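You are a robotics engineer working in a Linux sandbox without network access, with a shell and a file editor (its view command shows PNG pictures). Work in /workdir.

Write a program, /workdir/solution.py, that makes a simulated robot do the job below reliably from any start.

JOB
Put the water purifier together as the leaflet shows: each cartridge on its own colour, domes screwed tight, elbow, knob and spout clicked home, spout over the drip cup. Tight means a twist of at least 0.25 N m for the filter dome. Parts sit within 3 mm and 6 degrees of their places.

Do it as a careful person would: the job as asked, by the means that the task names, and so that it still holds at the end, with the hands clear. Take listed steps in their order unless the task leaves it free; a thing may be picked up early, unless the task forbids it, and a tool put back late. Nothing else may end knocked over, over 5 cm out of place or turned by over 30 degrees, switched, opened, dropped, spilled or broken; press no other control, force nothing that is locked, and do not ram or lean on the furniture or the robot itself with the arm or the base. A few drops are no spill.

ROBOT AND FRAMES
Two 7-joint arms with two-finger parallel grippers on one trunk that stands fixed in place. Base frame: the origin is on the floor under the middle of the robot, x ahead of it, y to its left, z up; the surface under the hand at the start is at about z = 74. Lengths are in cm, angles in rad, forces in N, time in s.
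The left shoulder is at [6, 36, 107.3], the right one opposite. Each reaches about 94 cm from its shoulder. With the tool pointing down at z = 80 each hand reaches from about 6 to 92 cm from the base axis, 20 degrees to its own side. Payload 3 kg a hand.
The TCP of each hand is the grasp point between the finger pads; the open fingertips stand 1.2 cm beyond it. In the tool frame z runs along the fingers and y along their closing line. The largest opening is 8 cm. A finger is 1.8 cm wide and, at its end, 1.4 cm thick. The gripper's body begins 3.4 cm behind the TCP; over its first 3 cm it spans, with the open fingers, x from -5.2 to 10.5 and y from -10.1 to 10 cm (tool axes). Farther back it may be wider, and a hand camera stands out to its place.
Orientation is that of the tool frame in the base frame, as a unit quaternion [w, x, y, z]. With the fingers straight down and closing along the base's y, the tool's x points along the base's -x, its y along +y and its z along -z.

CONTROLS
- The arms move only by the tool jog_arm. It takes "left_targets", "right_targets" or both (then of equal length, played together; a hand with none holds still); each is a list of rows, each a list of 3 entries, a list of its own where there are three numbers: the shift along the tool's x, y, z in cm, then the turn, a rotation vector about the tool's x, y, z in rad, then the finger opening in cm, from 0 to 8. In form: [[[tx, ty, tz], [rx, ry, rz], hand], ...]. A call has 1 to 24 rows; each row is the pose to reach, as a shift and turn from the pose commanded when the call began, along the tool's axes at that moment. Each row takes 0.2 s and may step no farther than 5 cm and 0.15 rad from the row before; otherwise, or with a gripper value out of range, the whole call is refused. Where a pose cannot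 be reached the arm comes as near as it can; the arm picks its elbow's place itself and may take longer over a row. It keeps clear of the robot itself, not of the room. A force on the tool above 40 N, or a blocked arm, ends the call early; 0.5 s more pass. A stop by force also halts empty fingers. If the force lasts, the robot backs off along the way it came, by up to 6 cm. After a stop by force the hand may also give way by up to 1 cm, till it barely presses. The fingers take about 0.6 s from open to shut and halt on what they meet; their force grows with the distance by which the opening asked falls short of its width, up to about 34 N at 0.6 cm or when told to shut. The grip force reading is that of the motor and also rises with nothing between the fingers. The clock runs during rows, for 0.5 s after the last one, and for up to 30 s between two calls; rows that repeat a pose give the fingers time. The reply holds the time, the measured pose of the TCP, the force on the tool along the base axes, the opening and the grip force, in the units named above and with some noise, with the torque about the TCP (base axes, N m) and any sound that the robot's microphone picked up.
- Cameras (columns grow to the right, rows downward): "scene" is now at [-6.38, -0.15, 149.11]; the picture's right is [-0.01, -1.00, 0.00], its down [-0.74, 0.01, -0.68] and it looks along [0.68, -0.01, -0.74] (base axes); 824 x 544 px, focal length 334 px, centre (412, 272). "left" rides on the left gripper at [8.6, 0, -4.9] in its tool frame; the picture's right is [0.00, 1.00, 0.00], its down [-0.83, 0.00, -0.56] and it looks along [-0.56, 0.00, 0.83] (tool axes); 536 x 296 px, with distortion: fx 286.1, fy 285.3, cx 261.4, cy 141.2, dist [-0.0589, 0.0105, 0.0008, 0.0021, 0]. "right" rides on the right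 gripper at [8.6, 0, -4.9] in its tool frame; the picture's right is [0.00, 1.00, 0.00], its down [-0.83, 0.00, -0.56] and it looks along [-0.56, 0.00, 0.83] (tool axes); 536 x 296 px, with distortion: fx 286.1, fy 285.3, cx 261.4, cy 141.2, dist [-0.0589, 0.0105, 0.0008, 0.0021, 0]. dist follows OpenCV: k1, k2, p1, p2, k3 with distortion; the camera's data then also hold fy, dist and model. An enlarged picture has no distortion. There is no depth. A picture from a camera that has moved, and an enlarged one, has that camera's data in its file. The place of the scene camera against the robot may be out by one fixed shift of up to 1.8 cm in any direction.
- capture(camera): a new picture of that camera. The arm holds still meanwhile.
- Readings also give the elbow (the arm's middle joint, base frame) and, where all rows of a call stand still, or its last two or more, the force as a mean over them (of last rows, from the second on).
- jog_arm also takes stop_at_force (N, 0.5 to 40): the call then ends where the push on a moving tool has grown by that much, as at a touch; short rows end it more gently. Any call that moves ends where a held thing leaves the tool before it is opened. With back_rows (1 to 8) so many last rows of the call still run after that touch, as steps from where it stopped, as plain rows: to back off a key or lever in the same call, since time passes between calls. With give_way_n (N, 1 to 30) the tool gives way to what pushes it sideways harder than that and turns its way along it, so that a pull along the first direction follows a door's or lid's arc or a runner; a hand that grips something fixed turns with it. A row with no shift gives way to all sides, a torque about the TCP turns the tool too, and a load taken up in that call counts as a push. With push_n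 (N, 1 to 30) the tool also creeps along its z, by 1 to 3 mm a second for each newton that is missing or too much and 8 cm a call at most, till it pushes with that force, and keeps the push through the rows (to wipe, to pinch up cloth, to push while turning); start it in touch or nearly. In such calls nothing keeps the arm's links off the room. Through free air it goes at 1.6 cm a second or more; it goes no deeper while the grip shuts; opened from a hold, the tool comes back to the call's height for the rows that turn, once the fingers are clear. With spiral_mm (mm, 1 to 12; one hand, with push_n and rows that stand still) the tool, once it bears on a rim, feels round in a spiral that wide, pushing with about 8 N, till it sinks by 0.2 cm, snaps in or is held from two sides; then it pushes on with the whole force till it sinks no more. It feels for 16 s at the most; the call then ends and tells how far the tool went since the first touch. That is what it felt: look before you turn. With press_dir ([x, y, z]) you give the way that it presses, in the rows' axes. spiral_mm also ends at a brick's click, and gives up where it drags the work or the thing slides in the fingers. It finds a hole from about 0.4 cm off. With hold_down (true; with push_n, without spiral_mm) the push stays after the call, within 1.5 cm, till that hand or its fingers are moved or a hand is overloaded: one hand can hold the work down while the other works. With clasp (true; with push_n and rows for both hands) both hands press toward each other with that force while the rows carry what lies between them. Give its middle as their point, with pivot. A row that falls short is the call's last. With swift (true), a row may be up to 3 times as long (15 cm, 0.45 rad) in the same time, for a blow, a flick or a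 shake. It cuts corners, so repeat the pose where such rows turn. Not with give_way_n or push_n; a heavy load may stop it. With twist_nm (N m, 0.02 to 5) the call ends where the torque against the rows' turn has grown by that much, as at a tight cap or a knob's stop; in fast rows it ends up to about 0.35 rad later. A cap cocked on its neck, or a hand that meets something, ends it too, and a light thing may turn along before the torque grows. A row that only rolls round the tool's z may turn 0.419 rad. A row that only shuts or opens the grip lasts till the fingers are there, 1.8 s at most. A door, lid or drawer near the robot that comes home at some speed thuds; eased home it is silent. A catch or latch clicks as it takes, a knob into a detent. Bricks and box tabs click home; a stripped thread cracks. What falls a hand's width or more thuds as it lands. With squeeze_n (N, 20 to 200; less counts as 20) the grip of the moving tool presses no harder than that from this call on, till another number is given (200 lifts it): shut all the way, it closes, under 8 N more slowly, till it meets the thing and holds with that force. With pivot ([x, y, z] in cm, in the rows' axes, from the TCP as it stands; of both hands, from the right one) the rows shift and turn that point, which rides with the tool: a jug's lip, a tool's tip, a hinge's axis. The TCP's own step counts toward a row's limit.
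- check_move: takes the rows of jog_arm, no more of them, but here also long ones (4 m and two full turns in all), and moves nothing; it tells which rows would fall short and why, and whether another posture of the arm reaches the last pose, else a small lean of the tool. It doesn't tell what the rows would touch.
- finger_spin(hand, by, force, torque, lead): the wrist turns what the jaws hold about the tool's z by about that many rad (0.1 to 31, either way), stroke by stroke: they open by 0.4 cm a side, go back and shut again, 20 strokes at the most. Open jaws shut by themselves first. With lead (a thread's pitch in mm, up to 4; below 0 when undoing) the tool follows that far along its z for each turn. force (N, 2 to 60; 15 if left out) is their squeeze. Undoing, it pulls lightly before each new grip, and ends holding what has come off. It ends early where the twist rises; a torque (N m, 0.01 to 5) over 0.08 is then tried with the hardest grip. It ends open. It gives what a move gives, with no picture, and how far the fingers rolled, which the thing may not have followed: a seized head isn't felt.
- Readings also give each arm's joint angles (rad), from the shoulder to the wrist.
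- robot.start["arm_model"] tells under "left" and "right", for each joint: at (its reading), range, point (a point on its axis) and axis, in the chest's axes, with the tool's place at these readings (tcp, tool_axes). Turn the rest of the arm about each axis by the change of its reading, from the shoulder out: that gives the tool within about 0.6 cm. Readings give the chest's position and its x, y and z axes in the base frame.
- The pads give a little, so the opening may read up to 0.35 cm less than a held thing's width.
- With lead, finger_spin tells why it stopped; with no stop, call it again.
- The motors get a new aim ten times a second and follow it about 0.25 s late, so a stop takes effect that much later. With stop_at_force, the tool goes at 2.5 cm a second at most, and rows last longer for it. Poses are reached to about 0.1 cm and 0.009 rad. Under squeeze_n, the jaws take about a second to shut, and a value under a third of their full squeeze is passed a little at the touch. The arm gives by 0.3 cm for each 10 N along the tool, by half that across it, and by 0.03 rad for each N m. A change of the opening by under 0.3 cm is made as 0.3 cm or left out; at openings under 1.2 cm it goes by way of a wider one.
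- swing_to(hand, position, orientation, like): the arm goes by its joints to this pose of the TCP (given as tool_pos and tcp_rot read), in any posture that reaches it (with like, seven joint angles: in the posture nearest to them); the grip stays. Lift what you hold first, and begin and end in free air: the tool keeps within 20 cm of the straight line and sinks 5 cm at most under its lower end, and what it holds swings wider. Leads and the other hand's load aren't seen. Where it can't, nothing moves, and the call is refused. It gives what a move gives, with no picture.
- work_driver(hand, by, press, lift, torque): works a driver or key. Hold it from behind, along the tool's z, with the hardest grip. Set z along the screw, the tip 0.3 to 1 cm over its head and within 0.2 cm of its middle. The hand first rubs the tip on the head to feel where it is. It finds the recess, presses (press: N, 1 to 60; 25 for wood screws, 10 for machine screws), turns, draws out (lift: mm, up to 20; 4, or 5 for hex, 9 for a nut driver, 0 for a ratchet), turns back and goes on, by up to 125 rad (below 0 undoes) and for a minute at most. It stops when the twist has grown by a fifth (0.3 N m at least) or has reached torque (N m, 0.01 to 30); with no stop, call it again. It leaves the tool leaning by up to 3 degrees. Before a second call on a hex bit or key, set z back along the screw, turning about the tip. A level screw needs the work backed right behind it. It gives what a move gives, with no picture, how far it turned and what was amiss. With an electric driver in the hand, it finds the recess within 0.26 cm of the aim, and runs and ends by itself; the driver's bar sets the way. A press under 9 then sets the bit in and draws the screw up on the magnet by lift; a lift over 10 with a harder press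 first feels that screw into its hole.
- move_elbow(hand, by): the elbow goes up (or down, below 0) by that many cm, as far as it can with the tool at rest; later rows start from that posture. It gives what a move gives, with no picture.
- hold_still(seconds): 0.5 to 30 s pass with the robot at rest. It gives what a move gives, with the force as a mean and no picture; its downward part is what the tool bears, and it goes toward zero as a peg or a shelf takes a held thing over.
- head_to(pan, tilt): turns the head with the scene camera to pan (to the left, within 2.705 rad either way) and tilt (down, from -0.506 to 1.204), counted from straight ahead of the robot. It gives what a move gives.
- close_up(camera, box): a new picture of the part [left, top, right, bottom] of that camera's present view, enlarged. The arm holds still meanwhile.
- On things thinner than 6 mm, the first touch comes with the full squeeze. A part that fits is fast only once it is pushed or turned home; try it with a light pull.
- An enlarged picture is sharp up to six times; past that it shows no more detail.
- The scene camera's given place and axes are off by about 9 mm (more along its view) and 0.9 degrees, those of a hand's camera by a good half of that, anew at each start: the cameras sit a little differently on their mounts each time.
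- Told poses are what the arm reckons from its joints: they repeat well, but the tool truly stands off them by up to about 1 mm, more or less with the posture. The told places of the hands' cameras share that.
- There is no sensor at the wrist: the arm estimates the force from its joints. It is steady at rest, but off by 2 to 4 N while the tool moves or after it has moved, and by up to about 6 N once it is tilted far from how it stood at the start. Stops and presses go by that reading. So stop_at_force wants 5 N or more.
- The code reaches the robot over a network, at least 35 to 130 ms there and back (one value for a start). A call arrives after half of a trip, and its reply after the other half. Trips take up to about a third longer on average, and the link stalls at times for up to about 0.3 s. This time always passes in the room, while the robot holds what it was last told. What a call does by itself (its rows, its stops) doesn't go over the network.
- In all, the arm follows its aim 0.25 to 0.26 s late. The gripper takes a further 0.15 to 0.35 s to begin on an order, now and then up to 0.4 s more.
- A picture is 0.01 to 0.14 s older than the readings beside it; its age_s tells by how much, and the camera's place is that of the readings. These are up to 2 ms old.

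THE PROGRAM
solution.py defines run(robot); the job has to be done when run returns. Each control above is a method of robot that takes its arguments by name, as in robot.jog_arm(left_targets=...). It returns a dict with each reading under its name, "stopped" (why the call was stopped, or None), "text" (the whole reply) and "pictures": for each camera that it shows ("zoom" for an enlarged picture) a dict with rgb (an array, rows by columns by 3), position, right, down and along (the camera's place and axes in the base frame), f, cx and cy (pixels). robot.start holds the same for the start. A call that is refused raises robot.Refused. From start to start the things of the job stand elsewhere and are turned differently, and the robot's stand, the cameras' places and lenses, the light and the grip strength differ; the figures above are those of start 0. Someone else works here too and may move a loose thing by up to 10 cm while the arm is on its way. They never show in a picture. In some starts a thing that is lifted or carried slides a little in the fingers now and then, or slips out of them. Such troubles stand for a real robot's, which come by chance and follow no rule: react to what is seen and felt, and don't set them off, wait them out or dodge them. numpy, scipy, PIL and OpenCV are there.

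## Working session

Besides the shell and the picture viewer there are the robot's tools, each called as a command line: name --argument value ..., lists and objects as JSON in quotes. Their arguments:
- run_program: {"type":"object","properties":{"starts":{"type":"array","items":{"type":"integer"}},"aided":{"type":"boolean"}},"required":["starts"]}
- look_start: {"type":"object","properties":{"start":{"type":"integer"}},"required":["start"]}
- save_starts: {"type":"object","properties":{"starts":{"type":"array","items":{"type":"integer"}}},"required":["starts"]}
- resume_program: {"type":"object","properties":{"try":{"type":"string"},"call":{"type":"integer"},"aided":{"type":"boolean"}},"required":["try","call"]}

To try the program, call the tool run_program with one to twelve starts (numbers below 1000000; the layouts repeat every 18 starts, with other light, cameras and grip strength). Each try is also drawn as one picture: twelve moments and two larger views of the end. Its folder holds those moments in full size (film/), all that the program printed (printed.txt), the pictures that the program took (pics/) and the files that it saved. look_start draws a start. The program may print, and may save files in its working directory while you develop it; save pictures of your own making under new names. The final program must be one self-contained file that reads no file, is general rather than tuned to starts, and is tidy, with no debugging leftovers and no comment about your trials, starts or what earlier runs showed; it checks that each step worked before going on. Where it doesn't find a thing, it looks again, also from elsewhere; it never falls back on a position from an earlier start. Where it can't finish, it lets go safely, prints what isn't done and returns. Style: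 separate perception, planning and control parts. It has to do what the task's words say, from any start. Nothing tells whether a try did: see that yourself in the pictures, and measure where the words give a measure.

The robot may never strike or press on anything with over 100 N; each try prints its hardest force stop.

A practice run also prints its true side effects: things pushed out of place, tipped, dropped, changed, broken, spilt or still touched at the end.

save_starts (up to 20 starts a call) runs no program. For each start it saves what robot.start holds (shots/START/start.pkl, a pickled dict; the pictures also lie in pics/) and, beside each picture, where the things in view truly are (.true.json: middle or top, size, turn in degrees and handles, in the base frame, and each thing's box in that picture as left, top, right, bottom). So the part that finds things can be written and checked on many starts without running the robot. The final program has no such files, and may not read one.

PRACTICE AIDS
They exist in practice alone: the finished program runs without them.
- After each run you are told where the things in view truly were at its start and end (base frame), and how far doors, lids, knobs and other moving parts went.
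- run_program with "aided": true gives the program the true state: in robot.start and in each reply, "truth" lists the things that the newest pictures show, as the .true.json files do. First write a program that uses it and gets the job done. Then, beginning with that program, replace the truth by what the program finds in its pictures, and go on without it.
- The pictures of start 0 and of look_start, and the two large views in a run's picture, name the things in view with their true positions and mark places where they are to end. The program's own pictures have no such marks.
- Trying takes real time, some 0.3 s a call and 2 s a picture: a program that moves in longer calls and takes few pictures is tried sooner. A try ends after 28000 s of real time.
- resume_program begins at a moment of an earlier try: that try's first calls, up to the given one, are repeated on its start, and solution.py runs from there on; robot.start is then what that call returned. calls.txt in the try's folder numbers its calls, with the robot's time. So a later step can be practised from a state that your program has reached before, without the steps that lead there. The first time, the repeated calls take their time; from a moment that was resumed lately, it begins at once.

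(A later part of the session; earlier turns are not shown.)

```bash
cd /workdir && cat src/h_tactics.py src/i_rig.py
```

```text
# ======================================================================================
# Planning: the leaflet's steps, and which part to move next
# ======================================================================================

# A step: the part's pose on the base when it is let go, how far it sinks after that, how deep it
# reaches into its seat, the skill that takes it home, and the step whose part is its seat, if the base is not.
Step = namedtuple("Step", "kind place sink depth fasten seat", defaults=[None])


def leaflet_steps(paint):
    cup = Step(CUP, CUP_RIM, 0, 0.5, "settle")
    return [*(Step(RING, neck, neck[2, 3] - DECK, 0.6, "settle") for neck in NECKS),
            *(Step(CARTRIDGES[paint[index]], neck, 0, 1.6, "push") for index, neck in enumerate(NECKS)),
            *(Step(STOPPER, raised(neck, CARTRIDGE_HEIGHT), 0, 1.0, "push") for neck in NECKS),
            *(Step(DOME, neck, DOME_SINK, CARTRIDGE_HEIGHT + 1.7, "screw") for neck in NECKS),
            Step(KNOB, KNOB_STEM, 0, 1.1, "click"),
            Step(ELBOW, ELBOW_SOCKET @ spin(np.pi), 0, 1.2, "click"),
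            cup, Step(GRID, raised(CUP_RIM, CUP_HEIGHT - GRID_STEP), 0, GRID_STEP, "settle", cup),
            Step(SPOUT, SPOUT_SOCKET @ spin(np.pi), 0, 1.2, "click")]


def best_of(moves):
    return min(filter(None, moves), key=lambda move: move.cost, default=None)


def dearer(move, extra):
    return move and move._replace(cost=move.cost + extra)


class Tactics:
    """Keeps to the order of the steps, and makes room where the parts lie too close for the hand."""

    def __init__(self, world, planner):
        self.world, self.planner, self.steps = world, planner, leaflet_steps(world.paint)
        self.safe = {}             # where parts lie that can wait there for their turn

    def part_of(self, step):
        return next((part for part in self.world.parts if part.home is step), None)

    def open_steps(self):
        return [step for step in self.steps if not self.part_of(step)]

    def loose(self):
        return [part for part in self.world.parts if not part.home]

    def fixed(self):
        return [thing for thing in self.world.things if thing.home or thing.kind not in KIT]

    def goal_of(self, step):
        base = self.world.the(BASE)
        release = base.pose @ step.place
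        return Berth(release, raised(release, -step.sink), self.part_of(step.seat) if step.seat else base, step.depth, 0.0)

    def outlook(self, part, reserved=()):
        """The part's goal, and a planner for the time when its turn comes that keeps off the reserved places."""
        steps = self.open_steps()
        turn = max(index for index, step in enumerate(steps) if step.kind is part.kind)
        fitted = [Thing(step.kind, self.goal_of(step).rest) for step in steps[:turn]]
        margins = [solid._replace(radius=solid.radius + 0.5) for thing in fitted for solid in thing.solids]
        return self.goal_of(steps[turn]), self.planner.among(self.fixed() + fitted + [part], [*margins, *reserved])

    def clearing(self, part, options, pinned=(), reserved=()):
        """The best of a planner's options for the part, or else a move that takes a loose part out of their way."""
        kept, blockers = self.fixed() + [part, *pinned], []
        if move := best_of(options(self.planner, part)):
            return move
        wanted = best_of(options(self.planner.among(kept), part))
        if not wanted or len(pinned) > 1:
            return None
        others = [other for other in self.loose() if other not in kept and norm(other.centre - part.centre) < 35]
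        for other in sorted(others, key=lambda other: (bool(self.planner.picks(other)), -norm(other.centre - part.centre))):
            move = best_of(options(self.planner.among(kept + [other]), part))
            (kept if move else blockers).append(other)
            wanted = move or wanted
        reserved = [*reserved, *self.planner.footprint(wanted)]
        return dearer(best_of(self.aside(other, (*pinned, part), reserved) for other in blockers), 8 * len(blockers))

    def room_for(self, part, pinned=(), reserved=()):
        """A move that helps a hand to get at the part: another part goes aside, or this one is drawn out."""
        if self.planner.picks(part):
            return None
        move = self.clearing(part, Planner.lifts, pinned, reserved)
        if move and move.cost < 30:
            return move
        return best_of([move, dearer(self.clearing(part, Planner.strokes, pinned, reserved), 20)])

    def aside(self, part, pinned=(), reserved=()):
        """A move toward putting the part where it can wait for its turn."""
        return self.planner.transfer(part, *self.outlook(part, reserved)) or self.room_for(part, pinned, reserved)

    def endangered(self, part):
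        """Whether the growing purifier will keep the hand from the part."""
        if norm(self.safe.get(part, np.inf) - part.centre) < 0.5:
            return False
        later = self.outlook(part)[1]
        if later.picks(part) or (not self.planner.among(self.fixed() + [part]).picks(part) and later.strokes(part)):
            self.safe[part] = part.centre
            return False
        return True

    def next_move(self, step, goal):
        """The next move toward the step's goal; None if there is none."""
        if step.kind is RING and (move := self.clearing(self.world.the(BASE), Planner.hauls)):
            return move
        for part in self.loose():
            if part.kind is not step.kind and self.endangered(part) and (move := self.aside(part)):
                return move
        parts = [part for part in self.loose() if part.kind is step.kind]
        return best_of(self.planner.transfer(part, goal) for part in parts) or best_of(map(self.room_for, parts))
# ======================================================================================
# Control: the robot's moves, grips and pictures
# ======================================================================================

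# Lengths of a row in cm.
BRISK, CAREFUL, CREEPING = 4.0, 1.3, 0.1
TOUCH = 8.0                # N at which a guarded move ends
GIVE = 0.05                # cm by which the arm may give for each N
PICTURE_SIZES = {"scene": np.array([824, 544]), "left": np.array([536, 296]), "right": np.array([536, 296])}


class Rig:
    """The robot, with what it last reported."""

    def __init__(self, robot):
        self.robot, self.readings = robot, robot.start
        chest = pose(self.readings["chest position"], np.transpose(self.readings["chest axes"]))
        self.arms = {hand: Arm(self.readings["arm_model"][hand], chest, inward) for hand, inward in zip(HANDS, (-EY, EY))}
        self.cameras = {"scene": Camera(1.2, 0.02), "left": Camera(), "right": Camera()}
        self.openings, self.loads = dict.fromkeys(HANDS, 8.0), dict.fromkeys(HANDS)
        self.aims = {hand: self.tool(hand) for hand in HANDS}      # the poses commanded, as far as they are known
        self.busy_hand, self.heard = None, ""

    # ---- Readings ----

    def posture(self, hand):
        return np.array(self.readings[f"{hand}_joint angles"], float)

    def tool(self, hand):
        return pose(self.readings[f"{hand}_tool_pos"],
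                    Rotation.from_quat(np.roll(self.readings[f"{hand}_tcp_rot"], -1)).as_matrix())

    def width(self, hand):
        return self.readings[f"{hand}_width"]

    def holds(self, hand, grip):
        """Whether the fingers stand as far apart as they do on the part."""
        return max(grip.width - 0.75, 0.15) < self.width(hand) < grip.width + 0.5

    # ---- Moves ----

    def call(self, name, **arguments):
        """Calls a control; tells whether it ran to its end."""
        self.readings = getattr(self.robot, name)(**arguments)
        self.heard += self.readings["text"]
        if "hand" in arguments:
            self.aims[arguments["hand"]] = self.tool(arguments["hand"])
        log_call(name, arguments, self.readings)  # DEV
        return not self.readings["stopped"]

    def jog(self, hand, tools, **options):
        """Leads the tool through the poses, a row each; tells whether it got to the last."""
        for start in range(0, len(tools), 22):
            some = tools[start:start + 22]
            rows = [[step[:3, 3].tolist(), turn_vector(step[:3, :3]).tolist(), float(self.openings[hand])]
                    for step in inverse(self.aims[hand]) @ some]
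            try:
                arrived = self.call("jog_arm", **{f"{hand}_targets": rows}, **options)
            except self.robot.Refused as refusal:
                raise Setback(f"a move was refused: {refusal}") from None
            near, pressing = self.miss(hand, some[-1]) < 0.2, "stop_at_force" in options
            self.aims[hand] = blend(some[-1], self.tool(hand), [0.4 * near if arrived and (near or pressing) else 1])[0]
            if not arrived:
                return False
        return True

    def lead(self, hand, way, stride, **options):
        """Leads the tool on straight lines through the poses of a way; tells whether nothing stopped it."""
        return self.jog(hand, paced(np.array([self.aims[hand], *way]), stride, min(0.125, 0.04 + stride / 25)), **options)

    def miss(self, hand, tool):
        errors = pose_errors(tool, self.tool(hand))
        return max(100 * norm(errors[:3]), 10 * norm(errors[3:]))

    def move(self, hand, way, stride):
        """Leads the tool along a way on which it should meet nothing."""
        if not self.lead(hand, way, stride) or self.miss(hand, way[-1]) > 0.8:
            raise Setback(f"the {hand} hand did not get where it should ({self.readings['stopped']})")
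        self.check_load(hand)

    def trim(self, hand, tool):
        """Brings the tool exactly to a pose nearby."""
        for near in (0.06, 0.1):
            if self.miss(hand, tool) > near:
                self.move(hand, [tool], 0.6)

    def height_over(self, hand, tool):
        return self.tool(hand)[2, 3] - tool[2, 3]

    def feel(self, hand, tool, force=TOUCH, stride=0.2):
        """Lowers the tool to a pose unless it meets so much force; returns how high above that pose it ends."""
        self.lead(hand, [tool], stride, stop_at_force=force)
        return self.height_over(hand, tool)

    def press(self, hand, tool, force):
        """Pushes down toward a pose with that force, and eases off again."""
        self.feel(hand, raised(tool, -force * GIVE), force, CREEPING)
        slack = self.height_over(hand, self.aims[hand])
        if slack > 0.1:
            self.lead(hand, [raised(self.aims[hand], slack)], 0.4)

    def swing(self, hand, route):
        """Goes along the postures by the joints, in legs short enough to keep to them."""
        longest, last = 4 if self.loads[hand] else 9, 0
        leg = longest
        while last < len(route) - 1:
            ahead = min(last + leg, len(route) - 1)
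            tool = self.arms[hand].tool(route[ahead])
            try:
                arrived = self.call("swing_to", hand=hand, position=tool[:3, 3].tolist(), like=route[ahead].tolist(),
                                    orientation=np.roll(Rotation.from_matrix(tool[:3, :3]).as_quat(), 1).tolist())
            except self.robot.Refused as refusal:
                if leg == 1:
                    raise Setback(f"a swing was refused: {refusal}") from None
                leg //= 2
                continue
            if not arrived:
                raise Setback(f"a swing was stopped: {self.readings['stopped']}")
            self.check_load(hand)
            last, leg = ahead, longest

    def travel(self, planner, hand, goal, will_do=None):
        """Takes the hand through the air to a posture, or to another with the same pose of the tool that will do."""
        if hand != self.busy_hand:
            resting, self.busy_hand = self.busy_hand, hand
            if resting:
                self.fly(planner, resting, PARKED)
        self.fly(planner, hand, goal, will_do)

    def fly(self, planner, hand, goal, will_do=None):
        if np.abs(self.posture(hand) - goal).max() < 0.02:
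            return
        tools = planner.glide(hand, planner.route(hand, goal))
        if tools is not None:
            if not self.jog(hand, tools):
                raise Setback(f"the {hand} hand was stopped on its way: {self.readings['stopped']}")
            self.check_load(hand)
            there = self.miss(hand, tools[-1]) < 1.0
            if there and (will_do(self.posture(hand)) if will_do else np.abs(self.posture(hand) - goal).max() < 0.45):
                return
        self.swing(hand, planner.route(hand, goal))

    def park(self, planner):
        for hand in HANDS:
            self.fly(planner, hand, PARKED)
        self.busy_hand = None

    # ---- Fingers ----

    def set_fingers(self, hand, opening, **options):
        self.openings[hand] = opening
        self.jog(hand, np.array([self.aims[hand]] * 2), **options)

    def check_load(self, hand):
        load = self.loads[hand]
        if load and not self.holds(hand, load.grip):
            raise Setback(f"the {load.thing.kind.name} slipped out of the fingers")

    # ---- Pictures ----

    def body_in_view_of(self, camera):
        return [solid for hand in HANDS for solid in (finger_solids(self.tool(hand), self.width(hand)) if hand == camera
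                                                      else self.arms[hand].body(self.posture(hand), self.width(hand)))]

    def enlarged(self, camera, middle, size):
        """A picture of a part of the camera's view, kept inside its frame."""
        whole = PICTURE_SIZES[camera]
        size = whole * np.clip(np.max(size / whole), 1 / 6, 1)
        corner = np.clip(middle - size / 2, 0, whole - size)
        return self.robot.close_up(camera=camera, box=[int(edge) for edge in (*corner, *(corner + size))])["pictures"]["zoom"]

    def hand_view(self, hand, points=None, border=1.5):
        """What the hand's camera shows of the points and a border round them, or of everything."""
        middle, size = PICTURE_SIZES[hand] / 2, PICTURE_SIZES[hand]
        if points is not None:
            lens = self.robot.start["pictures"][hand]
            local = apply(inverse(self.tool(hand) @ CAMERA_MOUNT), points)
            scales = lens["f"] / np.maximum(local[:, 2:], 3.0)
            pixels = np.clip(local[:, :2] * scales + (lens["cx"], lens["cy"]), 0, size)
            low, high = (pixels - border * scales).min(0), (pixels + border * scales).max(0)
            middle, size = (low + high) / 2, high - low
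        picture = self.enlarged(hand, middle, size)
        log_picture(picture, hand, self)  # DEV
        return View(picture, self.cameras[hand], self.body_in_view_of(hand))

    def scene_view(self):
        return View(self.robot.capture(camera="scene")["pictures"]["scene"], self.cameras["scene"],
                    self.body_in_view_of("scene"))

    def mosaic(self, points):
        """The scene camera's view of the points, joined from enlarged pictures."""
        whole = self.robot.capture(camera="scene")["pictures"]["scene"]
        pixels = np.clip(View(whole, self.cameras["scene"]).project(points)[0], 0, PICTURE_SIZES["scene"])
        low, high, size = pixels.min(0), pixels.max(0), PICTURE_SIZES["scene"] / 4
        columns, rows = (np.linspace(low[i] + size[i] / 2, high[i] - size[i] / 2,
                                     max(int(np.ceil((high[i] - low[i] - 10) / (size[i] - 10))), 1)) for i in (0, 1))
        tiles = [self.enlarged("scene", np.array([column, row]), size) for row in rows for column in columns]
        picture = stitched(whole, tiles)
        log_picture(picture, "scene", self)  # DEV
        return View(picture, self.cameras["scene"], self.body_in_view_of("scene"))
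```

```bash
cd /workdir && cat src/j_sight.py src/k_skills.py
```

```text
# ======================================================================================
# Perception: choosing where to look, and keeping the world up to date
# ======================================================================================

BASE_MARKS = np.array([frame[:3, 3] for frame in (*NECKS, ELBOW_SOCKET, SPOUT_SOCKET, KNOB_STEM, CUP_RIM)])
WORK_AREA = np.array([(x, y, z) for x in (-58, 45) for y in (-36, 32) for z in (0, 8)])      # round the base
ON_THE_TABLE = np.array([1, 1, 0.01, 3e-4, 3e-4, 0.1])       # how the base's pose may be off, for each cm of shift


class Sight:
    """Finds things with all three cameras."""

    def __init__(self, rig, world, planner):
        self.rig, self.world, self.planner = rig, world, planner

    # ---- Views ----

    def go_and_look(self, points, distance, hands=HANDS, earlier=(), then=None, thing=None, apart=0.6):
        """Takes a hand to where it sees the points well; returns that hand."""
        choices = []
        for hand in sorted(hands, key=lambda hand: hand != self.rig.busy_hand):
            if not choices or choices[0][0] > 2.5:
                marks = points[spread_over(9, len(points))]
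                cost, posture = self.planner.viewpoint(hand, marks, distance, earlier, then, thing, apart)
                choices.append((cost + 1.5 * (hand != self.rig.busy_hand), hand, posture))
        _, hand, posture = min(choices, key=lambda choice: choice[0])
        if posture is None:
            raise Setback("no place to look from")
        self.rig.travel(self.planner, hand, posture)
        return hand

    def focus(self, views, *things):
        """Lets everything else hide what lies behind it in the views."""
        return [view.cover(self.world.obstacles(*things, *self.planner.held_things())) for view in views]

    # ---- The base and the cameras ----

    def find_fixtures(self):
        """Finds the base, the leaflet and the table in a wide view."""
        world, view = self.world, self.rig.scene_view()
        if view.table_tone is None:
            view.learn_table_tone(flat_grid((40, -35), (85, 35), 1, TABLE_Z).reshape(-1, 3))
        world.things = [thing for thing in world.things if thing.kind is not LEAFLET]
        if not (world.the(BASE) or find_fixture(world, BASE, view)):
            raise Setback("the purifier's base is not in sight")
        find_fixture(world, LEAFLET, view)
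        find_table(world, view)
        return view

    def calibrate(self, hand):
        """Looks at the base from several sides, which tells both its pose and how the hand's camera sits."""
        world, camera = self.world, self.rig.cameras[hand]
        base, doubt, views, close_ups, seen = world.the(BASE), max(1.5 * world.doubt, 0.5), [], [], []
        spread = ON_THE_TABLE * (3.0 if world.doubt else 0.04)
        for distance in (30, 22, 22, 24, 26, 28):
            view = self.rig.hand_view(self.go_and_look(apply(base.pose, BASE_MARKS), distance, [hand], views, apart=1.0))
            if view.table_tone is None:
                view.cover(claimed=world.solids()).learn_table_tone(world.table_points(0.7, 3))
            views += self.focus([view], base)
            match = best_fit(BASE.shape, self.guesses_round(base, doubt), [view], (0.3, 0.3, 0.3, 0.008, 0.008, 0.015), 3)
            log_match("calibrate", BASE, match, [view])  # DEV
            if match.score < LIKELY:
                continue
            marks = apply(match.pose, BASE_MARKS)
            marks = marks[view.shows(marks)]
            for mark in marks[np.argsort(view.project(marks)[0][:, 0])][np.unique([0, len(marks) // 2, len(marks) - 1])]:
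                close_ups += self.focus([self.rig.hand_view(hand, mark[None], 4.5)], base)
                near = refine(BASE.shape, match.pose, close_ups[-1:], (0.1, 0.1, 0.1, 0.002, 0.002, 0.004), reaches=(0.12, 0.08))
                seen.append(sightings(BASE.shape, near, close_ups[-1], 0.06))
            prior = pose((*base.pose[:2, 3], TABLE_Z), turn(turn_vector(base.pose[:3, :3])[2] * EZ))
            base.pose, doubt = adjust(BASE.shape, base.pose, seen, prior, spread, 1.0, camera), 1.0
            if len(close_ups) >= 11:
                base.pose = refine(BASE.shape, base.pose, close_ups, spread, prior, (0.12, 0.08, 0.06), camera)
                log_match("calibrated", BASE, judged(BASE.shape, base.pose, close_ups), close_ups)  # DEV
                say("mount", offset_of(camera.mount_error, np.eye(4), np.zeros(3)).round(3), "rms", [round(float(np.median(np.abs(misses(base.pose, s)))), 3) for s in seen])  # DEV
                world.doubt = 0.0
                return
        raise Setback(f"the {hand} camera does not show the base well")

    def guesses_round(self, thing, reach):
        """The thing's pose, shifted and turned on its support by up to about that much."""
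        shifts = flat_grid((-reach, -reach), (reach, reach), 0.4).reshape(-1, 3)
        turns = np.outer(np.linspace(-1, 1, 2 * int(reach) + 1) * 0.025 * int(reach), EZ)
        return nudged(thing.pose, np.array([(*shift, *twist) for shift in shifts for twist in turns]), thing.centre)

    def calibrate_scene(self, view):
        """Puts the scene camera right by the base, whose pose is known."""
        base = self.world.the(BASE)
        match = best_fit(BASE.shape, self.guesses_round(base, 6.0), [view], (0.4, 0.4, 0.5, 0.01, 0.01, 0.02), 2)
        adjust(BASE.shape, base.pose, [sightings(BASE.shape, match.pose, view, 0.1)], base.pose, np.zeros(6), 3, view.camera)
        refine(BASE.shape, base.pose, [view], np.zeros(6), camera=view.camera)
        log_match("scene", BASE, judged(BASE.shape, base.pose, [view]), [view])  # DEV

    def survey(self):
        """The first look round: fixtures, cameras and parts."""
        world = self.world
        self.find_fixtures()
        self.rig.park(self.planner)
        world.things = []
        self.find_fixtures()
        mosaic = self.rig.mosaic(apply(world.the(BASE).pose, WORK_AREA))
        wide = self.rig.scene_view()
        for hand in sorted(HANDS, key=lambda hand: norm(self.rig.arms[hand].shoulder - world.the(BASE).centre)):
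            self.calibrate(hand)
        self.calibrate_scene(mosaic)
        world.things = [world.the(BASE)]
        find_fixture(world, LEAFLET, wide)
        find_table(world, wide)
        for kind in (BOARD, BLOCK):
            find_fixture(world, kind, mosaic)
        self.read_paint(mosaic)
        find_parts(world, mosaic)
        fit_wall(world, mosaic)
        self.complete(mosaic)
        world.clutter = clutter_in(world, wide)

    def read_paint(self, view):
        """Reads which colour is painted round each neck."""
        base, tones = self.world.the(BASE), []
        circle = apply(spin(np.linspace(0, 2 * np.pi, 60)), np.array([np.mean(PAINT_RADII), 0, DECK - NECKS[0][2, 3]]))
        for neck in NECKS:
            values, seen = view.cover(base.solids).tones_at(apply(base.pose @ neck, circle))
            tones.append(np.median(values[seen] if seen.any() else values, 0))
        brightness, warmth, _ = np.transpose(tones)
        orange = int(warmth.argmax())
        black, white = sorted(set(range(3)) - {orange}, key=lambda index: brightness[index])
        self.world.paint = {black: "black", white: "white", orange: "orange"}

    # ---- Parts ----

    def complete(self, view, fallen=False):
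        """Checks the doubtful parts from close by, and looks from above for those that the view did not show."""
        world = self.world
        spots = world.table_points(3.0, 1.0)
        spots = spots[(np.abs(apply(inverse(world.the(BASE).pose), spots) - WORK_AREA.mean(0)) < np.ptp(WORK_AREA, axis=0))
                      .all(1) & (norm(spots - world.the(BASE).centre) < 62)]
        unseen = np.where(view.cover(world.obstacles()).shows(spots + EZ / 2), 0.1, 1.0)
        unseen *= np.where(np.min([distances(solid, spots + 0.2 * EZ) for solid in world.solids()], 0) > 0, 1, 0.1)
        unseen *= ramp(norm(spots - world.the(BASE).centre), 75, 35)
        for _ in range(16):
            for part in world.parts:
                if part.score < SURE and not self.inspect(part):
                    world.discard(part)
            find_parts(world, view, fallen)
            if any(part.score < SURE for part in world.parts):
                continue
            if not world.missing():
                return
            near = norm(spots[:, None] - spots) < 13
            patch = near[(near @ unseen).argmax()]
            try:
                view = self.rig.hand_view(self.go_and_look(spots[patch], 32), spots[patch], 4)
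            except Setback:
                unseen[patch] *= 0.1
                continue
            unseen[view.cover(world.obstacles()).shows(spots + EZ / 2)] *= 0.05
            unseen[patch] *= 0.5
            find_parts(world, view, fallen)

    def review(self):
        """After a mishap: checks from afar where everything is, and finds again what has moved."""
        world = self.world
        self.rig.park(self.planner)
        mosaic = self.rig.mosaic(apply(world.the(BASE).pose, WORK_AREA))
        for thing in world.things:
            match = self.match_in([mosaic], thing)
            if thing.kind in KIT and self.contradicts(match, thing):
                thing.score = 0.0
        world.mirages = []
        self.complete(mosaic, fallen=True)

    def inspect(self, thing, hand=None, then=None):
        """Measures a part's pose in two close views; tells whether it was there."""
        hull, views = apply(thing.pose, thing.kind.shape.hull), []
        for _ in range(2):
            try:
                hand = self.go_and_look(hull, 14 + 1.5 * thing.kind.shape.size, [hand] if hand else HANDS, views, then, thing)
            except Setback:
                if not views:
                    raise
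                break
            views += self.focus([self.rig.hand_view(hand, hull, 2.5)], thing)
        match = local_fit(self.world, thing, views)
        log_match("inspect", thing.kind, match, views)  # DEV
        if match.score < LIKELY or snugness(thing.kind.shape, match.pose, views) < SNUG:
            return False
        thing.pose, thing.score = match.pose, 1.0
        return True

    def match_in(self, views, thing, spread=0.15):
        """How a thing's pose fits the views, once it has been put right a little."""
        shape, sway = thing.kind.shape, spread / thing.kind.shape.size
        match = judged(shape, refine(shape, thing.pose, self.focus(views, thing), np.repeat([spread, sway], 3)), views)
        log_match("glance", thing.kind, match, views, thing.pose)  # DEV
        return match

    def contradicts(self, match, thing):
        shift = norm(apply(match.pose, thing.kind.shape.centre) - thing.centre)
        return match.share > 0.3 and (match.score < 0.7 * LIKELY or shift > 0.4)

    def glance(self, hand, thing):
        return self.match_in([self.rig.hand_view(hand, apply(thing.pose, thing.kind.shape.hull))], thing)

    def confirm(self, hand, thing):
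        """Makes sure that a part is still where it was measured."""
        if self.contradicts(self.glance(hand, thing), thing):
            thing.score = 0.0
            raise Setback(f"the {thing.kind.name} has moved")

    def measure_load(self, hand):
        """Measures how the part sits in the fingers."""
        load, tool = self.rig.loads[hand], self.rig.tool(hand)
        shape = load.thing.kind.shape
        view = self.rig.hand_view(hand, apply(tool @ load.frame, shape.hull))
        view.told = inverse(tool) @ view.told
        match = held_fit(shape, load.frame, view)
        log_match("in hand", load.thing.kind, match, [view], load.frame)  # DEV
        if match.score > 0.6 * LIKELY:
            self.rig.loads[hand] = load._replace(frame=match.pose)

    def measure_seat(self, hand, seat, around):
        """Measures a seat's pose round a point, as the hand sees it past its load."""
        shape, load = seat.kind.shape, self.rig.loads[hand]
        view = self.rig.hand_view(hand, around + flat_grid((-3, -3), (3, 3), 3).reshape(-1, 3), border=3)
        view.cover(self.world.obstacles(seat, load.thing), self.load_solids(hand))
        frame = refine(shape, seat.pose, [view], (0.1, 0.1, 0.002, 0, 0, 0.002))
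        log_match("seat", seat.kind, judged(shape, frame, [view]), [view], seat.pose)  # DEV
        if snugness(shape, frame, [view]) > 0.6:
            self.world.move(seat, frame)

    def load_solids(self, hand):
        load = self.rig.loads[hand]
        return carried(self.rig.tool(hand) @ load.frame, load.thing.kind.shape.solids) if load else []

    def watch(self, hand):
        """Takes a wide look, and comes to doubt the loose parts that it should show and does not."""
        view, held = self.rig.hand_view(hand), self.planner.held_things()
        for part in self.world.parts:
            if not part.home and part not in held and norm(part.centre - view.eye) < 50:
                view.cover(self.world.obstacles(part, *held), self.load_solids(hand))
                match = judged(part.kind.shape, part.pose, [view], 0.25)
                if match.share > 0.6: say('watch', DEVLOG['n'], part.kind.name, '%.2f' % match.score)  # DEV
                if match.share > 0.6 and match.score < 0.4 * LIKELY:
                    part.score = 0.0
# ======================================================================================
# Control: picking, placing and fastening
# ======================================================================================

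HOVER = 1.0                # height over a seat at which a part is lined up with it
FIRM_PUSHES = (26.0, 33.0)       # N
TIGHT = 0.4                # N m; a dome counts as tight from 0.25 on


class Skills:
    """What one hand does with one part. Each skill checks its result, and raises a Setback if that is wrong."""

    def __init__(self, rig, world, planner, sight):
        self.rig, self.world, self.planner, self.sight = rig, world, planner, sight
        self.last_visit = None

    # ---- Coming and going ----

    def approach(self, visit, thing, height):
        """Takes the hand through the air, and down till it is that high over a visit."""
        rig, planner, hand = self.rig, self.planner, visit.hand
        self.last_visit, way = visit, planner.way_down(hand, visit)
        entry = rig.arms[hand].follow(paced(way[::-1], 3.0), visit.posture)[0][-1]
        rig.travel(planner, hand, entry, lambda posture: planner.can_follow(hand, way, posture, thing))
        if not planner.can_follow(hand, way, rig.posture(hand), thing):
            raise Setback(f"the {hand} arm cannot come down from where it is")
        if not rig.loads[hand]:
            rig.openings[hand] = visit.grip.opening
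            self.sight.confirm(hand, thing)
        rig.move(hand, [*way[:2], raised(way[2], height)], CAREFUL)

    def withdraw(self, hand, back=0.0):
        """Backs the hand off along its fingers, and raises it over the parts."""
        rig = self.rig
        start = backed(rig.aims[hand], back)
        above, entry = self.planner.aloft(start, self.planner.swept_balls(hand))
        rig.move(hand, [start, raised(start, min(1.5, above[2, 3] - start[2, 3]))], 0.6)
        rig.move(hand, [above, entry], 2.5)

    # ---- Picking ----

    def grasp(self, visit, thing):
        rig, hand, grip = self.rig, visit.hand, visit.grip
        self.approach(visit, thing, 3.0)
        self.sight.confirm(hand, thing)
        rig.lead(hand, [backed(visit.tool, grip.back), visit.tool], 0.4, stop_at_force=TOUCH)
        if rig.miss(hand, visit.tool) > 0.3:
            raise Setback(f"the fingers met something on their way to the {thing.kind.name}")
        rig.set_fingers(hand, 0.0, squeeze_n=thing.kind.squeeze)
        if not rig.holds(hand, grip):
            raise Setback(f"the fingers missed the {thing.kind.name}")
        rig.loads[hand] = Load(thing, grip, inverse(grip.frame))

    def pick(self, visit, thing):
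        self.grasp(visit, thing)
        self.withdraw(visit.hand)
        self.sight.measure_load(visit.hand)
        self.sight.watch(visit.hand)

    # ---- Placing ----

    def line_up(self, hand, place, seat, height):
        """Brings the load exactly over a place on its seat; returns the tool's pose that puts it there."""
        rig = self.rig
        self.sight.measure_load(hand)
        if seat:
            self.sight.measure_seat(hand, seat, (seat.pose @ place)[:3, 3])
        load, target = rig.loads[hand], seat.pose @ place if seat else place
        if load.thing.kind.shape.fold > 1:
            target = unspun(target, rig.tool(hand) @ load.frame)
        tool = target @ inverse(load.frame)
        rig.trim(hand, raised(tool, height))
        return tool

    def lower(self, visit, berth):
        """Lowers the load till it touches its berth, and makes sure that it has gone in."""
        rig, hand, seat = self.rig, visit.hand, berth.seat
        thing, entry = rig.loads[hand].thing, min(berth.depth, 1.6)
        place = inverse(seat.pose) @ visit.part if seat else visit.part
        self.approach(visit, thing, berth.depth + HOVER + 0.5)
        tool = self.line_up(hand, place, seat, berth.depth + HOVER)
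        if berth.depth > entry:
            if rig.feel(hand, raised(tool, HOVER), stride=0.4) > 0.3:
                raise Setback(f"the {thing.kind.name} does not pass over what is under it")
            tool = self.line_up(hand, place, seat, HOVER)
        for _ in range(3):
            rig.feel(hand, raised(tool, -0.1))
            say('left %.2f' % rig.height_over(hand, tool), (rig.tool(hand) - tool)[:2, 3].round(2))  # DEV
            if rig.height_over(hand, tool) < max(0.3, entry - 0.3):
                return tool
            rig.move(hand, [raised(tool, entry + HOVER)], 0.6)
            tool = self.line_up(hand, place, seat, entry + HOVER)
        raise Setback(f"the {thing.kind.name} does not go in")

    def let_go(self, hand, tool, berth):
        """Leaves the load, which has been brought to its berth by that pose of the tool."""
        rig = self.rig
        thing, grip, frame = rig.loads[hand]
        rig.loads[hand], thing.pose = None, berth.rest @ inverse(berth.release) @ tool @ frame
        rig.set_fingers(hand, grip.opening)
        self.withdraw(hand, grip.back)

    def put_down(self, hand):
        """Leaves the load on a free part of the table."""
        thing = self.rig.loads[hand].thing
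        for berths in (self.planner.berths(thing, False), self.planner.berths(thing, True), self.planner.makeshifts(hand)):
            visit, berth = self.planner.placing(hand, berths) if berths else (None, None)
            if visit:
                return self.let_go(hand, self.lower(visit, berth), berth)
        raise Setback(f"there is no place for the {thing.kind.name}")

    # ---- Fastening; each tells whether the load is home ----

    def settle(self, hand, tool):
        return self.rig.height_over(hand, tool) < 0.25

    def push(self, hand, tool):
        for force, gap in zip(FIRM_PUSHES, (0.08, 0.2)):
            if self.rig.height_over(hand, tool) > gap:
                self.rig.press(hand, tool, force)
        return self.settle(hand, tool)

    def click(self, hand, tool):
        for force in FIRM_PUSHES:
            if "snap" not in self.rig.heard:
                self.rig.press(hand, tool, force)
        return "snap" in self.rig.heard

    def screw(self, hand, tool):
        for _ in range(4):
            self.rig.call("finger_spin", hand=hand, by=24.0, force=20.0, torque=TIGHT, lead=THREAD_LEAD_MM)
            if "torque asked for" in self.rig.readings["text"]:
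                return self.settle(hand, raised(tool, -DOME_SINK))
        return False

    # ---- After a setback ----

    def recover(self):
        """Gets both hands up in the air, and empty."""
        rig = self.rig
        if self.last_visit:
            self.planner.failed.append(self.last_visit.tool)
            self.last_visit = None
        for hand, load in rig.loads.items():
            if load and not rig.holds(hand, load.grip):
                self.world.things.remove(load.thing)
                rig.loads[hand] = None
            if not rig.loads[hand] and rig.openings[hand] < 1:
                rig.set_fingers(hand, min(rig.width(hand) + 1.3, 8.0))
            if hand == rig.busy_hand:
                self.withdraw(hand)
            if rig.loads[hand]:
                self.put_down(hand)
```

```bash
cd /workdir && cat src/l_job.py src/z_dev.py exp/main_drag.py exp/ed.py exp/p1.py exp/pall.sh exp/lg.sh exp/ms.py
```

```text
# ======================================================================================
# The job: the leaflet's steps, one after the other
# ======================================================================================

PATIENCE = 2               # setbacks that one step may suffer


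class Job:
    def __init__(self, robot):
        self.rig, self.world = Rig(robot), World()
        DEVLOG['world'] = self.world  # DEV
        self.planner = Planner(self.world, self.rig)
        self.sight = Sight(self.rig, self.world, self.planner)
        self.skills = Skills(self.rig, self.world, self.planner, self.sight)
        self.steps = []

    def part_of(self, step):
        return next((part for part in self.world.parts if part.home is step), None)

    def open_steps(self):
        return [step for step in self.steps if not self.part_of(step)]

    def goal_of(self, step):
        base = self.world.the(BASE)
        release = base.pose @ step.place
        return Berth(release, raised(release, -step.sink), self.part_of(step.seat) if step.seat else base, step.depth, 0.0)

    def advance(self, step):
        """Takes one part one move nearer to the step's end."""
        goal = self.goal_of(step)
        loose = [part for part in self.world.all_of(step.kind) if not part.home]
        if not loose:
            raise Setback(f"no {step.kind.name} is in sight")
        thing, (cost, pick, berth) = min(((part, self.planner.transfer(part, goal)) for part in loose), key=lambda pair: pair[1][0])
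        thing.score = 0.0
        self.sight.inspect(thing, pick and pick.hand, pick and pick.posture)
        self.sight.watch(self.rig.busy_hand)
        for part in self.world.parts:
            if part.score < SURE and (part is thing or not self.sight.inspect(part)):
                raise Setback(f"the {part.kind.name} is not where it was")
        cost, pick, berth = self.planner.transfer(thing, goal)
        if not np.isfinite(cost):
            raise RuntimeError(f"no way to take the {thing.kind.name} to its place")
        say('PLAN', thing.kind.name, '%.1f' % cost, pick.hand, 'grip', [g is pick.grip for g in thing.kind.grips].index(True), 'goal' if berth is goal else berth.rest[:3, 3].round(1))  # DEV
        self.skills.pick(pick, thing)
        visit, berth = self.planner.placing(pick.hand, [berth])
        if visit is None:
            raise Setback(f"the {thing.kind.name} cannot be put down as it is held")
        self.rig.heard = ""
        tool = self.skills.lower(visit, berth)
        if berth is goal and step.fasten(self.skills, pick.hand, tool):
            thing.home = step
        say('home', bool(thing.home), 'left %.2f' % (self.rig.tool(pick.hand) - tool)[2, 3])  # DEV
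        self.skills.let_go(pick.hand, tool, berth)
        if berth is goal:
            if not thing.home:
                raise RuntimeError(f"the {thing.kind.name} is not fast")
            self.sight.confirm(pick.hand, thing)

    def run(self):
        self.sight.survey()
        snapshot(self, 'world.pkl')  # DEV
        self.steps, setbacks, shaken = leaflet_steps(self.world.paint), [], False
        while self.open_steps():
            step = self.open_steps()[0]
            try:
                if shaken:
                    self.skills.recover()
                    self.sight.review()
                    shaken = False
                self.advance(step)
            except Setback as setback:
                print(f"setback: {setback}")
                say('SETBACK', setback)  # DEV
                setbacks, shaken = setbacks + [step], True
                if sum(other is step for other in setbacks) > PATIENCE:
                    break
        self.rig.park(self.planner)


def run(robot):
    Job(robot).run()
# development logging (not part of the final program)
import pickle, time, os, json
DEVLOG = dict(t0=time.time(), pics=[], matches=[], truth=[], calls=0, quiet=False, file=None, n=0)
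def say(*a):
    if DEVLOG['file'] is None: DEVLOG['file'] = open('log.txt' if os.path.basename(os.path.dirname(os.getcwd())) == 'runs' else '/tmp/devlog.txt', 'w')
    print('%4.0f' % (time.time() - DEVLOG['t0']), *a, file=DEVLOG['file'], flush=True)
def in_run(): return os.path.basename(os.path.dirname(os.getcwd())) == 'runs'
def log_call(name, a, r):
    h = a.get('hand') or ('left' if 'left_targets' in a else 'right')
    extra = ' '.join(l for l in r['text'].split('head pan, tilt')[-1].split('\n')[1:] if 'picture' not in l)[:260]
    opts = {k: v for k, v in a.items() if 'targets' not in k and k not in ('hand', 'position', 'orientation', 'like')}
    say('   ', name[:5], h[0], len(a.get(h + '_targets', [])) or '', opts or '', r[h + '_tool_pos'], 'F', r[h + '_ft_force'], 'w', r[h + '_width'], extra)
    if r.get('truth'): DEVLOG['truth'] = r['truth']
def log_picture(p, cam, rig):
    if not in_run(): return
    DEVLOG['n'] += 1; os.makedirs('v', exist_ok=True)
    d = {k: v for k, v in p.items() if k != 'rgb'}
    d.update(jpg=cv2.imencode('.jpg', np.asarray(p['rgb']), [cv2.IMWRITE_JPEG_QUALITY, 96])[1], cam=cam, tool={h: rig.tool(h) for h in HANDS}, q={h: rig.posture(h) for h in HANDS}, width={h: rig.width(h) for h in HANDS},
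             mount=rig.cameras[cam].mount_error, tone=rig.cameras[cam].table_tone, world=dump_world(DEVLOG['world']) if 'world' in DEVLOG else None)
    pickle.dump(d, open('v/%03d.pkl' % DEVLOG['n'], 'wb'))
def dump_world(W):
    return dict(things=[(t.kind.name, t.pose) for t in W.things], homes=[t.home and [s is t.home for s in DEVLOG['job'].steps].index(True) for t in W.things], table=W.table, bounds=W.table_bounds, walls=[tuple(s) for s in W.walls], clutter=[tuple(s) for s in W.clutter])
def log_match(tag, kind, m, views, ref=None):
    c = apply(m.pose, kind.shape.centre); tilt = np.degrees(np.arccos(np.clip(m.pose[2, 2], -1, 1)))
    e = sum(evidence(kind.shape, m.pose[None], v, .1) for v in views); e = ''.join(str(min(9, int(10 * x))) for x in e[0, 0] / (e[1, 0] + 1e-9))
    s = '' if ref is None else 'moved %s' % np.round(offset_of(m.pose, ref, kind.shape.centre) * [1, 1, 1, 57, 57, 57], 2).tolist()
    say('%s #%d %s %.2f sh%.2f sn%.2f e%s %s tilt %.0f' % (tag, DEVLOG['n'], kind.name, m.score, m.share, snugness(kind.shape, m.pose, views), e, np.round(c, 2).tolist(), tilt), s)
    if not in_run() or (tag == 'find' and m.score < .28): return
    for i, v in enumerate(views[-2:]):
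        uv = v.project(apply(m.pose, kind.shape.hull))[0]; c = (np.clip(uv.min(0), 0, [v.width, v.height]) + np.clip(uv.max(0), 0, [v.width, v.height])) / 2
        r = max(20, .65 * np.max(np.clip(uv.max(0), 0, [v.width, v.height]) - np.clip(uv.min(0), 0, [v.width, v.height]))); k = 150 / r
        im = cv2.warpAffine(v.rgb, np.array([[k, 0, 150 - k * c[0]], [0, k, 150 - k * c[1]]]), (300, 300))
        ed = kind.shape.outline(apply(inverse(m.pose), v.eye)); P = apply(m.pose, ed[:, :3]); uv, d = v.project(P)
        for u, ok in zip(uv, v.shows(P)):
            if np.abs(u).max() < 9000: cv2.circle(im, tuple(np.round(((u - c) * k + 150) * 4).astype(int)), 3, (0, 255, 0) if ok else (255, 0, 255), -1, cv2.LINE_AA, 2)
        cv2.putText(im, '%s %d %.2f' % (tag, DEVLOG['n'] - len(views[-2:]) + 1 + i, m.score), (3, 292), 0, .55, (255, 255, 0), 1)
        DEVLOG['calls'] += 1; os.makedirs('m', exist_ok=True); cv2.imwrite('m/%04d_%s_%03d_%s.jpg' % (DEVLOG['calls'], tag.replace(' ', ''), DEVLOG['n'], kind.name.split()[-1]), im[..., ::-1])
def restore(rig, world, run):
    "skips the survey: world and camera calibration from an earlier run of the same start"
    import glob
    kinds = {k.name: k for k in KIT + [BASE, BOARD, BLOCK, LEAFLET]}; folder = glob.glob('/workdir/runs/%s*' % run)[0]
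    d = pickle.load(open(folder + '/world.pkl', 'rb')); world.doubt = 0
    world.things = [Thing(kinds[k], T) for k, T in d['things']]; world.table = d['table']; world.table_bounds = d['bounds']
    world.walls = [Solid(*s) for s in d['walls']]; world.clutter = [Solid(*s) for s in d['clutter']]; world.paint = {0: 'white', 1: 'black', 2: 'orange'}
    for t, h in zip(world.things, d['homes']): t.home = h
    if 'cams' in d:
        for c, (m, t) in d['cams'].items(): rig.cameras[c].mount_error, rig.cameras[c].table_tone = m, t
        return
    for f in sorted(glob.glob(folder + '/v/*.pkl')):
        p = pickle.load(open(f, 'rb')); rig.cameras[p['cam']].mount_error, rig.cameras[p['cam']].table_tone = p['mount'], p['tone']
def snapshot(job, name):
    d = dump_world(job.world); d['cams'] = {c: (k.mount_error, k.table_tone) for c, k in job.rig.cameras.items()}
    pickle.dump(d, open(name, 'wb'))
def run(robot):
    job = Job(robot); DEVLOG['job'] = job
    try:
        job.run()
    except Exception as e:
        import traceback; say(traceback.format_exc()); print('EXC', repr(e))
    snapshot(job, 'end.pkl')
    import resource; print('%.0f s %d MB' % (time.time() - DEVLOG['t0'], resource.getrusage(resource.RUSAGE_SELF).ru_maxrss / 1024), 'pics', DEVLOG['n'], 'open', len(job.open_steps()))
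def top_of(thing, inner):
    p = apply(thing.pose, np.array(inner, float)); zs = np.arange(6, 0, -.02)
    d = np.min([distances(s, p + zs[:, None] * EZ) for s in thing.solids], 0); return p + zs[np.argmax(d < 0)] * EZ
def stroke_visit(planner, thing, top, shift):
    leans = np.radians([0, 15, -15, 25, -25, 35, -35, 50])
    turns = (spin(np.arange(24) * np.pi / 12)[:, None] @ spin(leans, EY) @ DOWN).reshape(-1, 4, 4)
    tips = np.column_stack([-.9 * np.sign(np.round(turns[:, 2, 0], 3)), np.zeros(len(turns)), np.full(len(turns), 1.2)])
    tools = pose(top + .5 * EZ - (turns[:, :3, :3] @ tips[..., None])[..., 0]) @ turns
    g = [Grip(np.eye(4), 0, 0.0, 0, 0, False)] * len(tools); parts = np.tile(thing.pose, (len(tools), 1, 1))
    b = gripper_balls(0.0); floor = (apply(tools, b[:, :3])[..., 2] - b[:, 3] - TABLE_Z).min(1)
    c = planner.hand_costs(thing, parts, tools, g) + planner.hand_costs(thing, pose(shift) @ parts, pose(shift) @ tools, g) + 1.2 * (1 + tools[:, 2, 2]) + np.where(floor > 1, 0, np.inf)
    best = (np.inf, None)
    ok = np.isfinite(c)
    for h in HANDS if ok.any() else ():
        q, m = planner.arm_costs(h, thing, parts[ok], tools[ok], g[:ok.sum()]); m = m + c[ok]; a, i = np.unravel_index(m.argmin(), m.shape)
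        if m[a, i] < best[0]: best = m[a, i], Visit(h, g[0], thing.pose, tools[ok][i], q[a, i], m[a, i])
    return best[1]
def drag(rig, planner, sight, thing, inner, shift, behind=0, force=6):
    sight.inspect(thing); c0 = thing.centre
    top = top_of(thing, apply(inverse(thing.pose), apply(thing.pose, np.array(inner, float)) - behind * unit(shift)))
    v = stroke_visit(planner, thing, top, shift)
    if v is None: print(thing.kind.name, 'no stroke'); return
    h = v.hand; way = planner.way_down(h, v); q = rig.arms[h].follow(paced(way[::-1], 3), v.posture)[0][-1]
    rig.travel(planner, h, q); rig.set_fingers(h, 0.0); rig.move(h, [*way[:2], raised(v.tool, 1.5)], 1.5)
    hgt = rig.feel(h, raised(v.tool, -1.5), 5, .2); t = rig.tool(h)
    rig.lead(h, [pose(shift) @ t], .4, push_n=force, press_dir=(t[:3, :3].T @ -EZ).tolist())
    t1 = rig.tool(h); rig.hand_view(h); rig.move(h, [raised(t1, 3), raised(t1, 18)], 2); rig.set_fingers(h, 8.0)
    thing.pose = pose(shift * (.5 if behind else 1)) @ thing.pose; a0 = thing.pose[:3, 2]
    ok = sight.inspect(thing)
    print(thing.kind.name, 'lean', int(np.degrees(np.arccos(-v.tool[2, 2]))), 'touch %.2f' % (hgt - 1), 'tool went', (t1 - t)[:3, 3].round(2), 'seen', ok, 'part went', (thing.centre - c0).round(2), 'axis turned %.0f' % np.degrees(angle_between(a0, thing.pose[:3, 2])), thing.centre.round(1))
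    if not ok: return sight.search(thing)
    return thing
def run(robot):
    rig, world = Rig(robot), World(); DEVLOG['world'] = world
    planner = Planner(world, rig); sight = Sight(rig, world, planner)
    n = int(os.getcwd().split('start')[-1]); restore(rig, world, {36: '017_start36'}.get(n, '018_start%d' % n))
    T = world.table; away = T[:3, 1]; world.walls = carried(pose(-.8 * away), world.walls)
    try:
        rig.park(planner)
        if n == 36:
            world.things = [t for t in world.things if not (t.kind is STOPPER and t.centre[2] > 77)]
            drag(rig, planner, sight, world.the(KNOB), (0, 0, 1), 2.5 * away)
            drag(rig, planner, sight, world.the(ELBOW), (0, 0, 1.9), -5 * T[:3, 0])
            drag(rig, planner, sight, world.the(SPOUT), (0, 0, 5.5), 4 * away)
        else:
            d = min(world.all_of(DOME), key=lambda t: distances(world.walls[0], t.centre)); print('wall', distances(world.walls[0], d.centre))
            for k in range(3):
                u = unit(np.cross(d.pose[:3, 2], EZ)); u = u * np.sign(u @ away)
                d = drag(rig, planner, sight, d, (0, 0, 6.2), u * 3.2, behind=.6) or d
    except Exception as e:
        import traceback; say(traceback.format_exc()); print('EXC', repr(e))
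def sub(f,a,b,n=1):
    f='/workdir/src/'+f if '/' not in f else f
    s=open(f).read(); assert s.count(a)>=1,(f,a); open(f,'w').write(s.replace(a,b) if n==0 else s.replace(a,b,n))
def between(f,a,b,new):
    f='/workdir/src/'+f if '/' not in f else f
    s=open(f).read(); i=s.index(a); j=s.index(b,i) if b else len(s); open(f,'w').write(s[:i]+new+s[j:])
"offline planner test on the surveyed worlds"
from data import *
KINDS={k.name:k for k in KIT+[BASE,BOARD,BLOCK,LEAFLET]}
class State:
    def __init__(s): s.arms=ARMS; s.loads={h:None for h in HANDS}; s.busy_hand='right'; s.q={h:PARKED.copy() for h in HANDS}
    def posture(s,h): return s.q[h]
def world_of(n):
    d=pickle.load(open(f'/workdir/exp/world{n}.pkl','rb')); W=World(); W.doubt=0
    W.things=[Thing(KINDS[k],T) for k,T in d['things']]; W.table=d['table']; W.table_bounds=d['bounds']; W.walls=[Solid(*s) for s in d['walls']]; W.clutter=[Solid(*s) for s in d['clutter']]
    return W
def lean(T): return int(np.degrees(np.arccos(np.clip(-T[2,2],-1,1))))
def test(n,stop=None,noise=0):
    W=world_of(n); W.paint={0:'white',1:'black',2:'orange'}; S=State(); P=Planner(W,S); TT=Tactics(W,P); out=[]; t0=time.time(); N=0
    rng=np.random.default_rng(noise)
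    for t in W.parts:
        if noise: t.pose=nudged(t.pose,np.r_[rng.normal(size=2)*.08,0,0,0,rng.normal()*.01],t.centre)
    for i,k in enumerate(W.missing()): W.things.append(Thing(k,W.the(BASE).pose@pose((-12-8*i,-25.5,0))@k.rests[0]))
    for si,step in enumerate(TT.steps):
        s=step.kind.name[-5:]+':'; plain=True
        for k in range(16):
            goal=TT.goal_of(step); m=TT.next_move(step,goal)
            if m is None:
                t=[t for t in TT.loose() if t.kind is step.kind][0]; plain=False
                if stop and stop in t.kind.name: return W,P,TT,t,goal
                s+='FAIL(picks %d ends %d at %s tilt %d)'%(len(P.picks(t)),len(P.visits(t,goal.release[None],[g for g in t.kind.grips if g.final])[0]),t.centre.round(),180-lean(t.pose)); break
            if os.environ.get('V'): print('%.0f'%(time.time()-t0),step.kind.name,'|',m.thing.kind.name,m.thing.centre.round(),m.berth.rest[:3,3].round(),'%.0f'%m.cost,m.visit.grip is TIPS,flush=True)
            t,pick,b=m.thing,m.visit,m.berth; N+=1; S.q[pick.hand]=pick.posture; S.busy_hand=pick.hand
            if t.kind is not step.kind: s+='[%s]'%t.kind.name[-5:]; plain=False
            if k==0: s+='%.0f'%m.cost
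            if pick.grip is TIPS:
                s+='~%d'%lean(pick.tool); t.pose=blend(t.pose,b.rest,[.5 if t.kind is DOME else .9])[0]; plain=False; continue
            if t.kind is BASE: s+='HAUL%.1f'%norm(b.rest[:3,3]-t.pose[:3,3]); W.move(t,b.rest); continue
            s+='%s%d%s'%(pick.hand[0],lean(pick.tool),'' if b is goal else 'H' if b.seat else 'T')
            if pick.cost>6: s+='!%.0f'%pick.cost; plain=False
            if b is goal: break
            t.pose=b.rest
        else: s+='LOOP'; plain=False; t=[t for t in TT.loose() if t.kind is step.kind][0]
        t.pose=goal.rest; t.home=step
        if not plain or k>2: out.append(s)
    print(n,'%.0fs %d moves'%(time.time()-t0,N),' '.join(out),flush=True)
def load_world(d):
    W=World(); W.doubt=0
    W.things=[Thing(KINDS[k],T) for k,T in d['things']]; W.table=d['table']; W.table_bounds=d['bounds']; W.walls=[Solid(*s) for s in d['walls']]; W.clutter=[Solid(*s) for s in d['clutter']]
    for t,h in zip(W.things,d.get('homes',[])): t.home=h
    return W
def load_view(run,n):
    d=pickle.load(open(glob.glob(f'/workdir/runs/{run}*/v/{n:03d}.pkl')[0],'rb')); d['rgb']=cv2.imdecode(d['jpg'],1); cam=Camera(); cam.mount_error=d['mount']; cam.table_tone=d['tone']
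    S=State(); S.q=d['q']; W=load_world(d['world']); return View(d,cam,body_of(d,d['cam'])),W,S,d
if __name__=='__main__':
    for n in eval(sys.argv[1]): test(n,noise=int(sys.argv[2]) if len(sys.argv)>2 else 0)
#!/bin/bash
cd /workdir/exp; export OMP_NUM_THREADS=1 OPENBLAS_NUM_THREADS=1
for n in ${1:-$(seq 0 17)}; do echo $n; done | xargs -P2 -I{} timeout 250 python3 p1.py "[{}]" $2 2>&1 | sort -n
#!/bin/bash
# lg.sh run_start pattern n : log from the first line matching the pattern
awk "/$2/{f=1} f" /workdir/runs/$1*/log.txt | sed 's/hardest press of base, trunk or arm so far: [0-9]* N//; s/stops so far: [0-9]*//; s/jog_a //; s/stop_at_force/saf/; s/  */ /g; s/, /,/g' | cut -c1-${4:-170} | head -${3:-40}
"contact sheet of a run's match pictures: ms.py rundir regex [last n]"
import sys,glob,re,cv2,numpy as np
from sheet import sheet
fs=[f for d in sys.argv[1].split(',') for f in sorted(glob.glob(f'/workdir/runs/{d}*/m/*.jpg')) if re.search(sys.argv[2],f.split('/')[-1])]
fs=fs[-int(sys.argv[3]):] if len(sys.argv)>3 else fs[:24]
sheet([cv2.imread(f)[...,::-1].copy() for f in fs],'/workdir/pics/s.png',min(6,len(fs)),300,300); print(len(fs))
```

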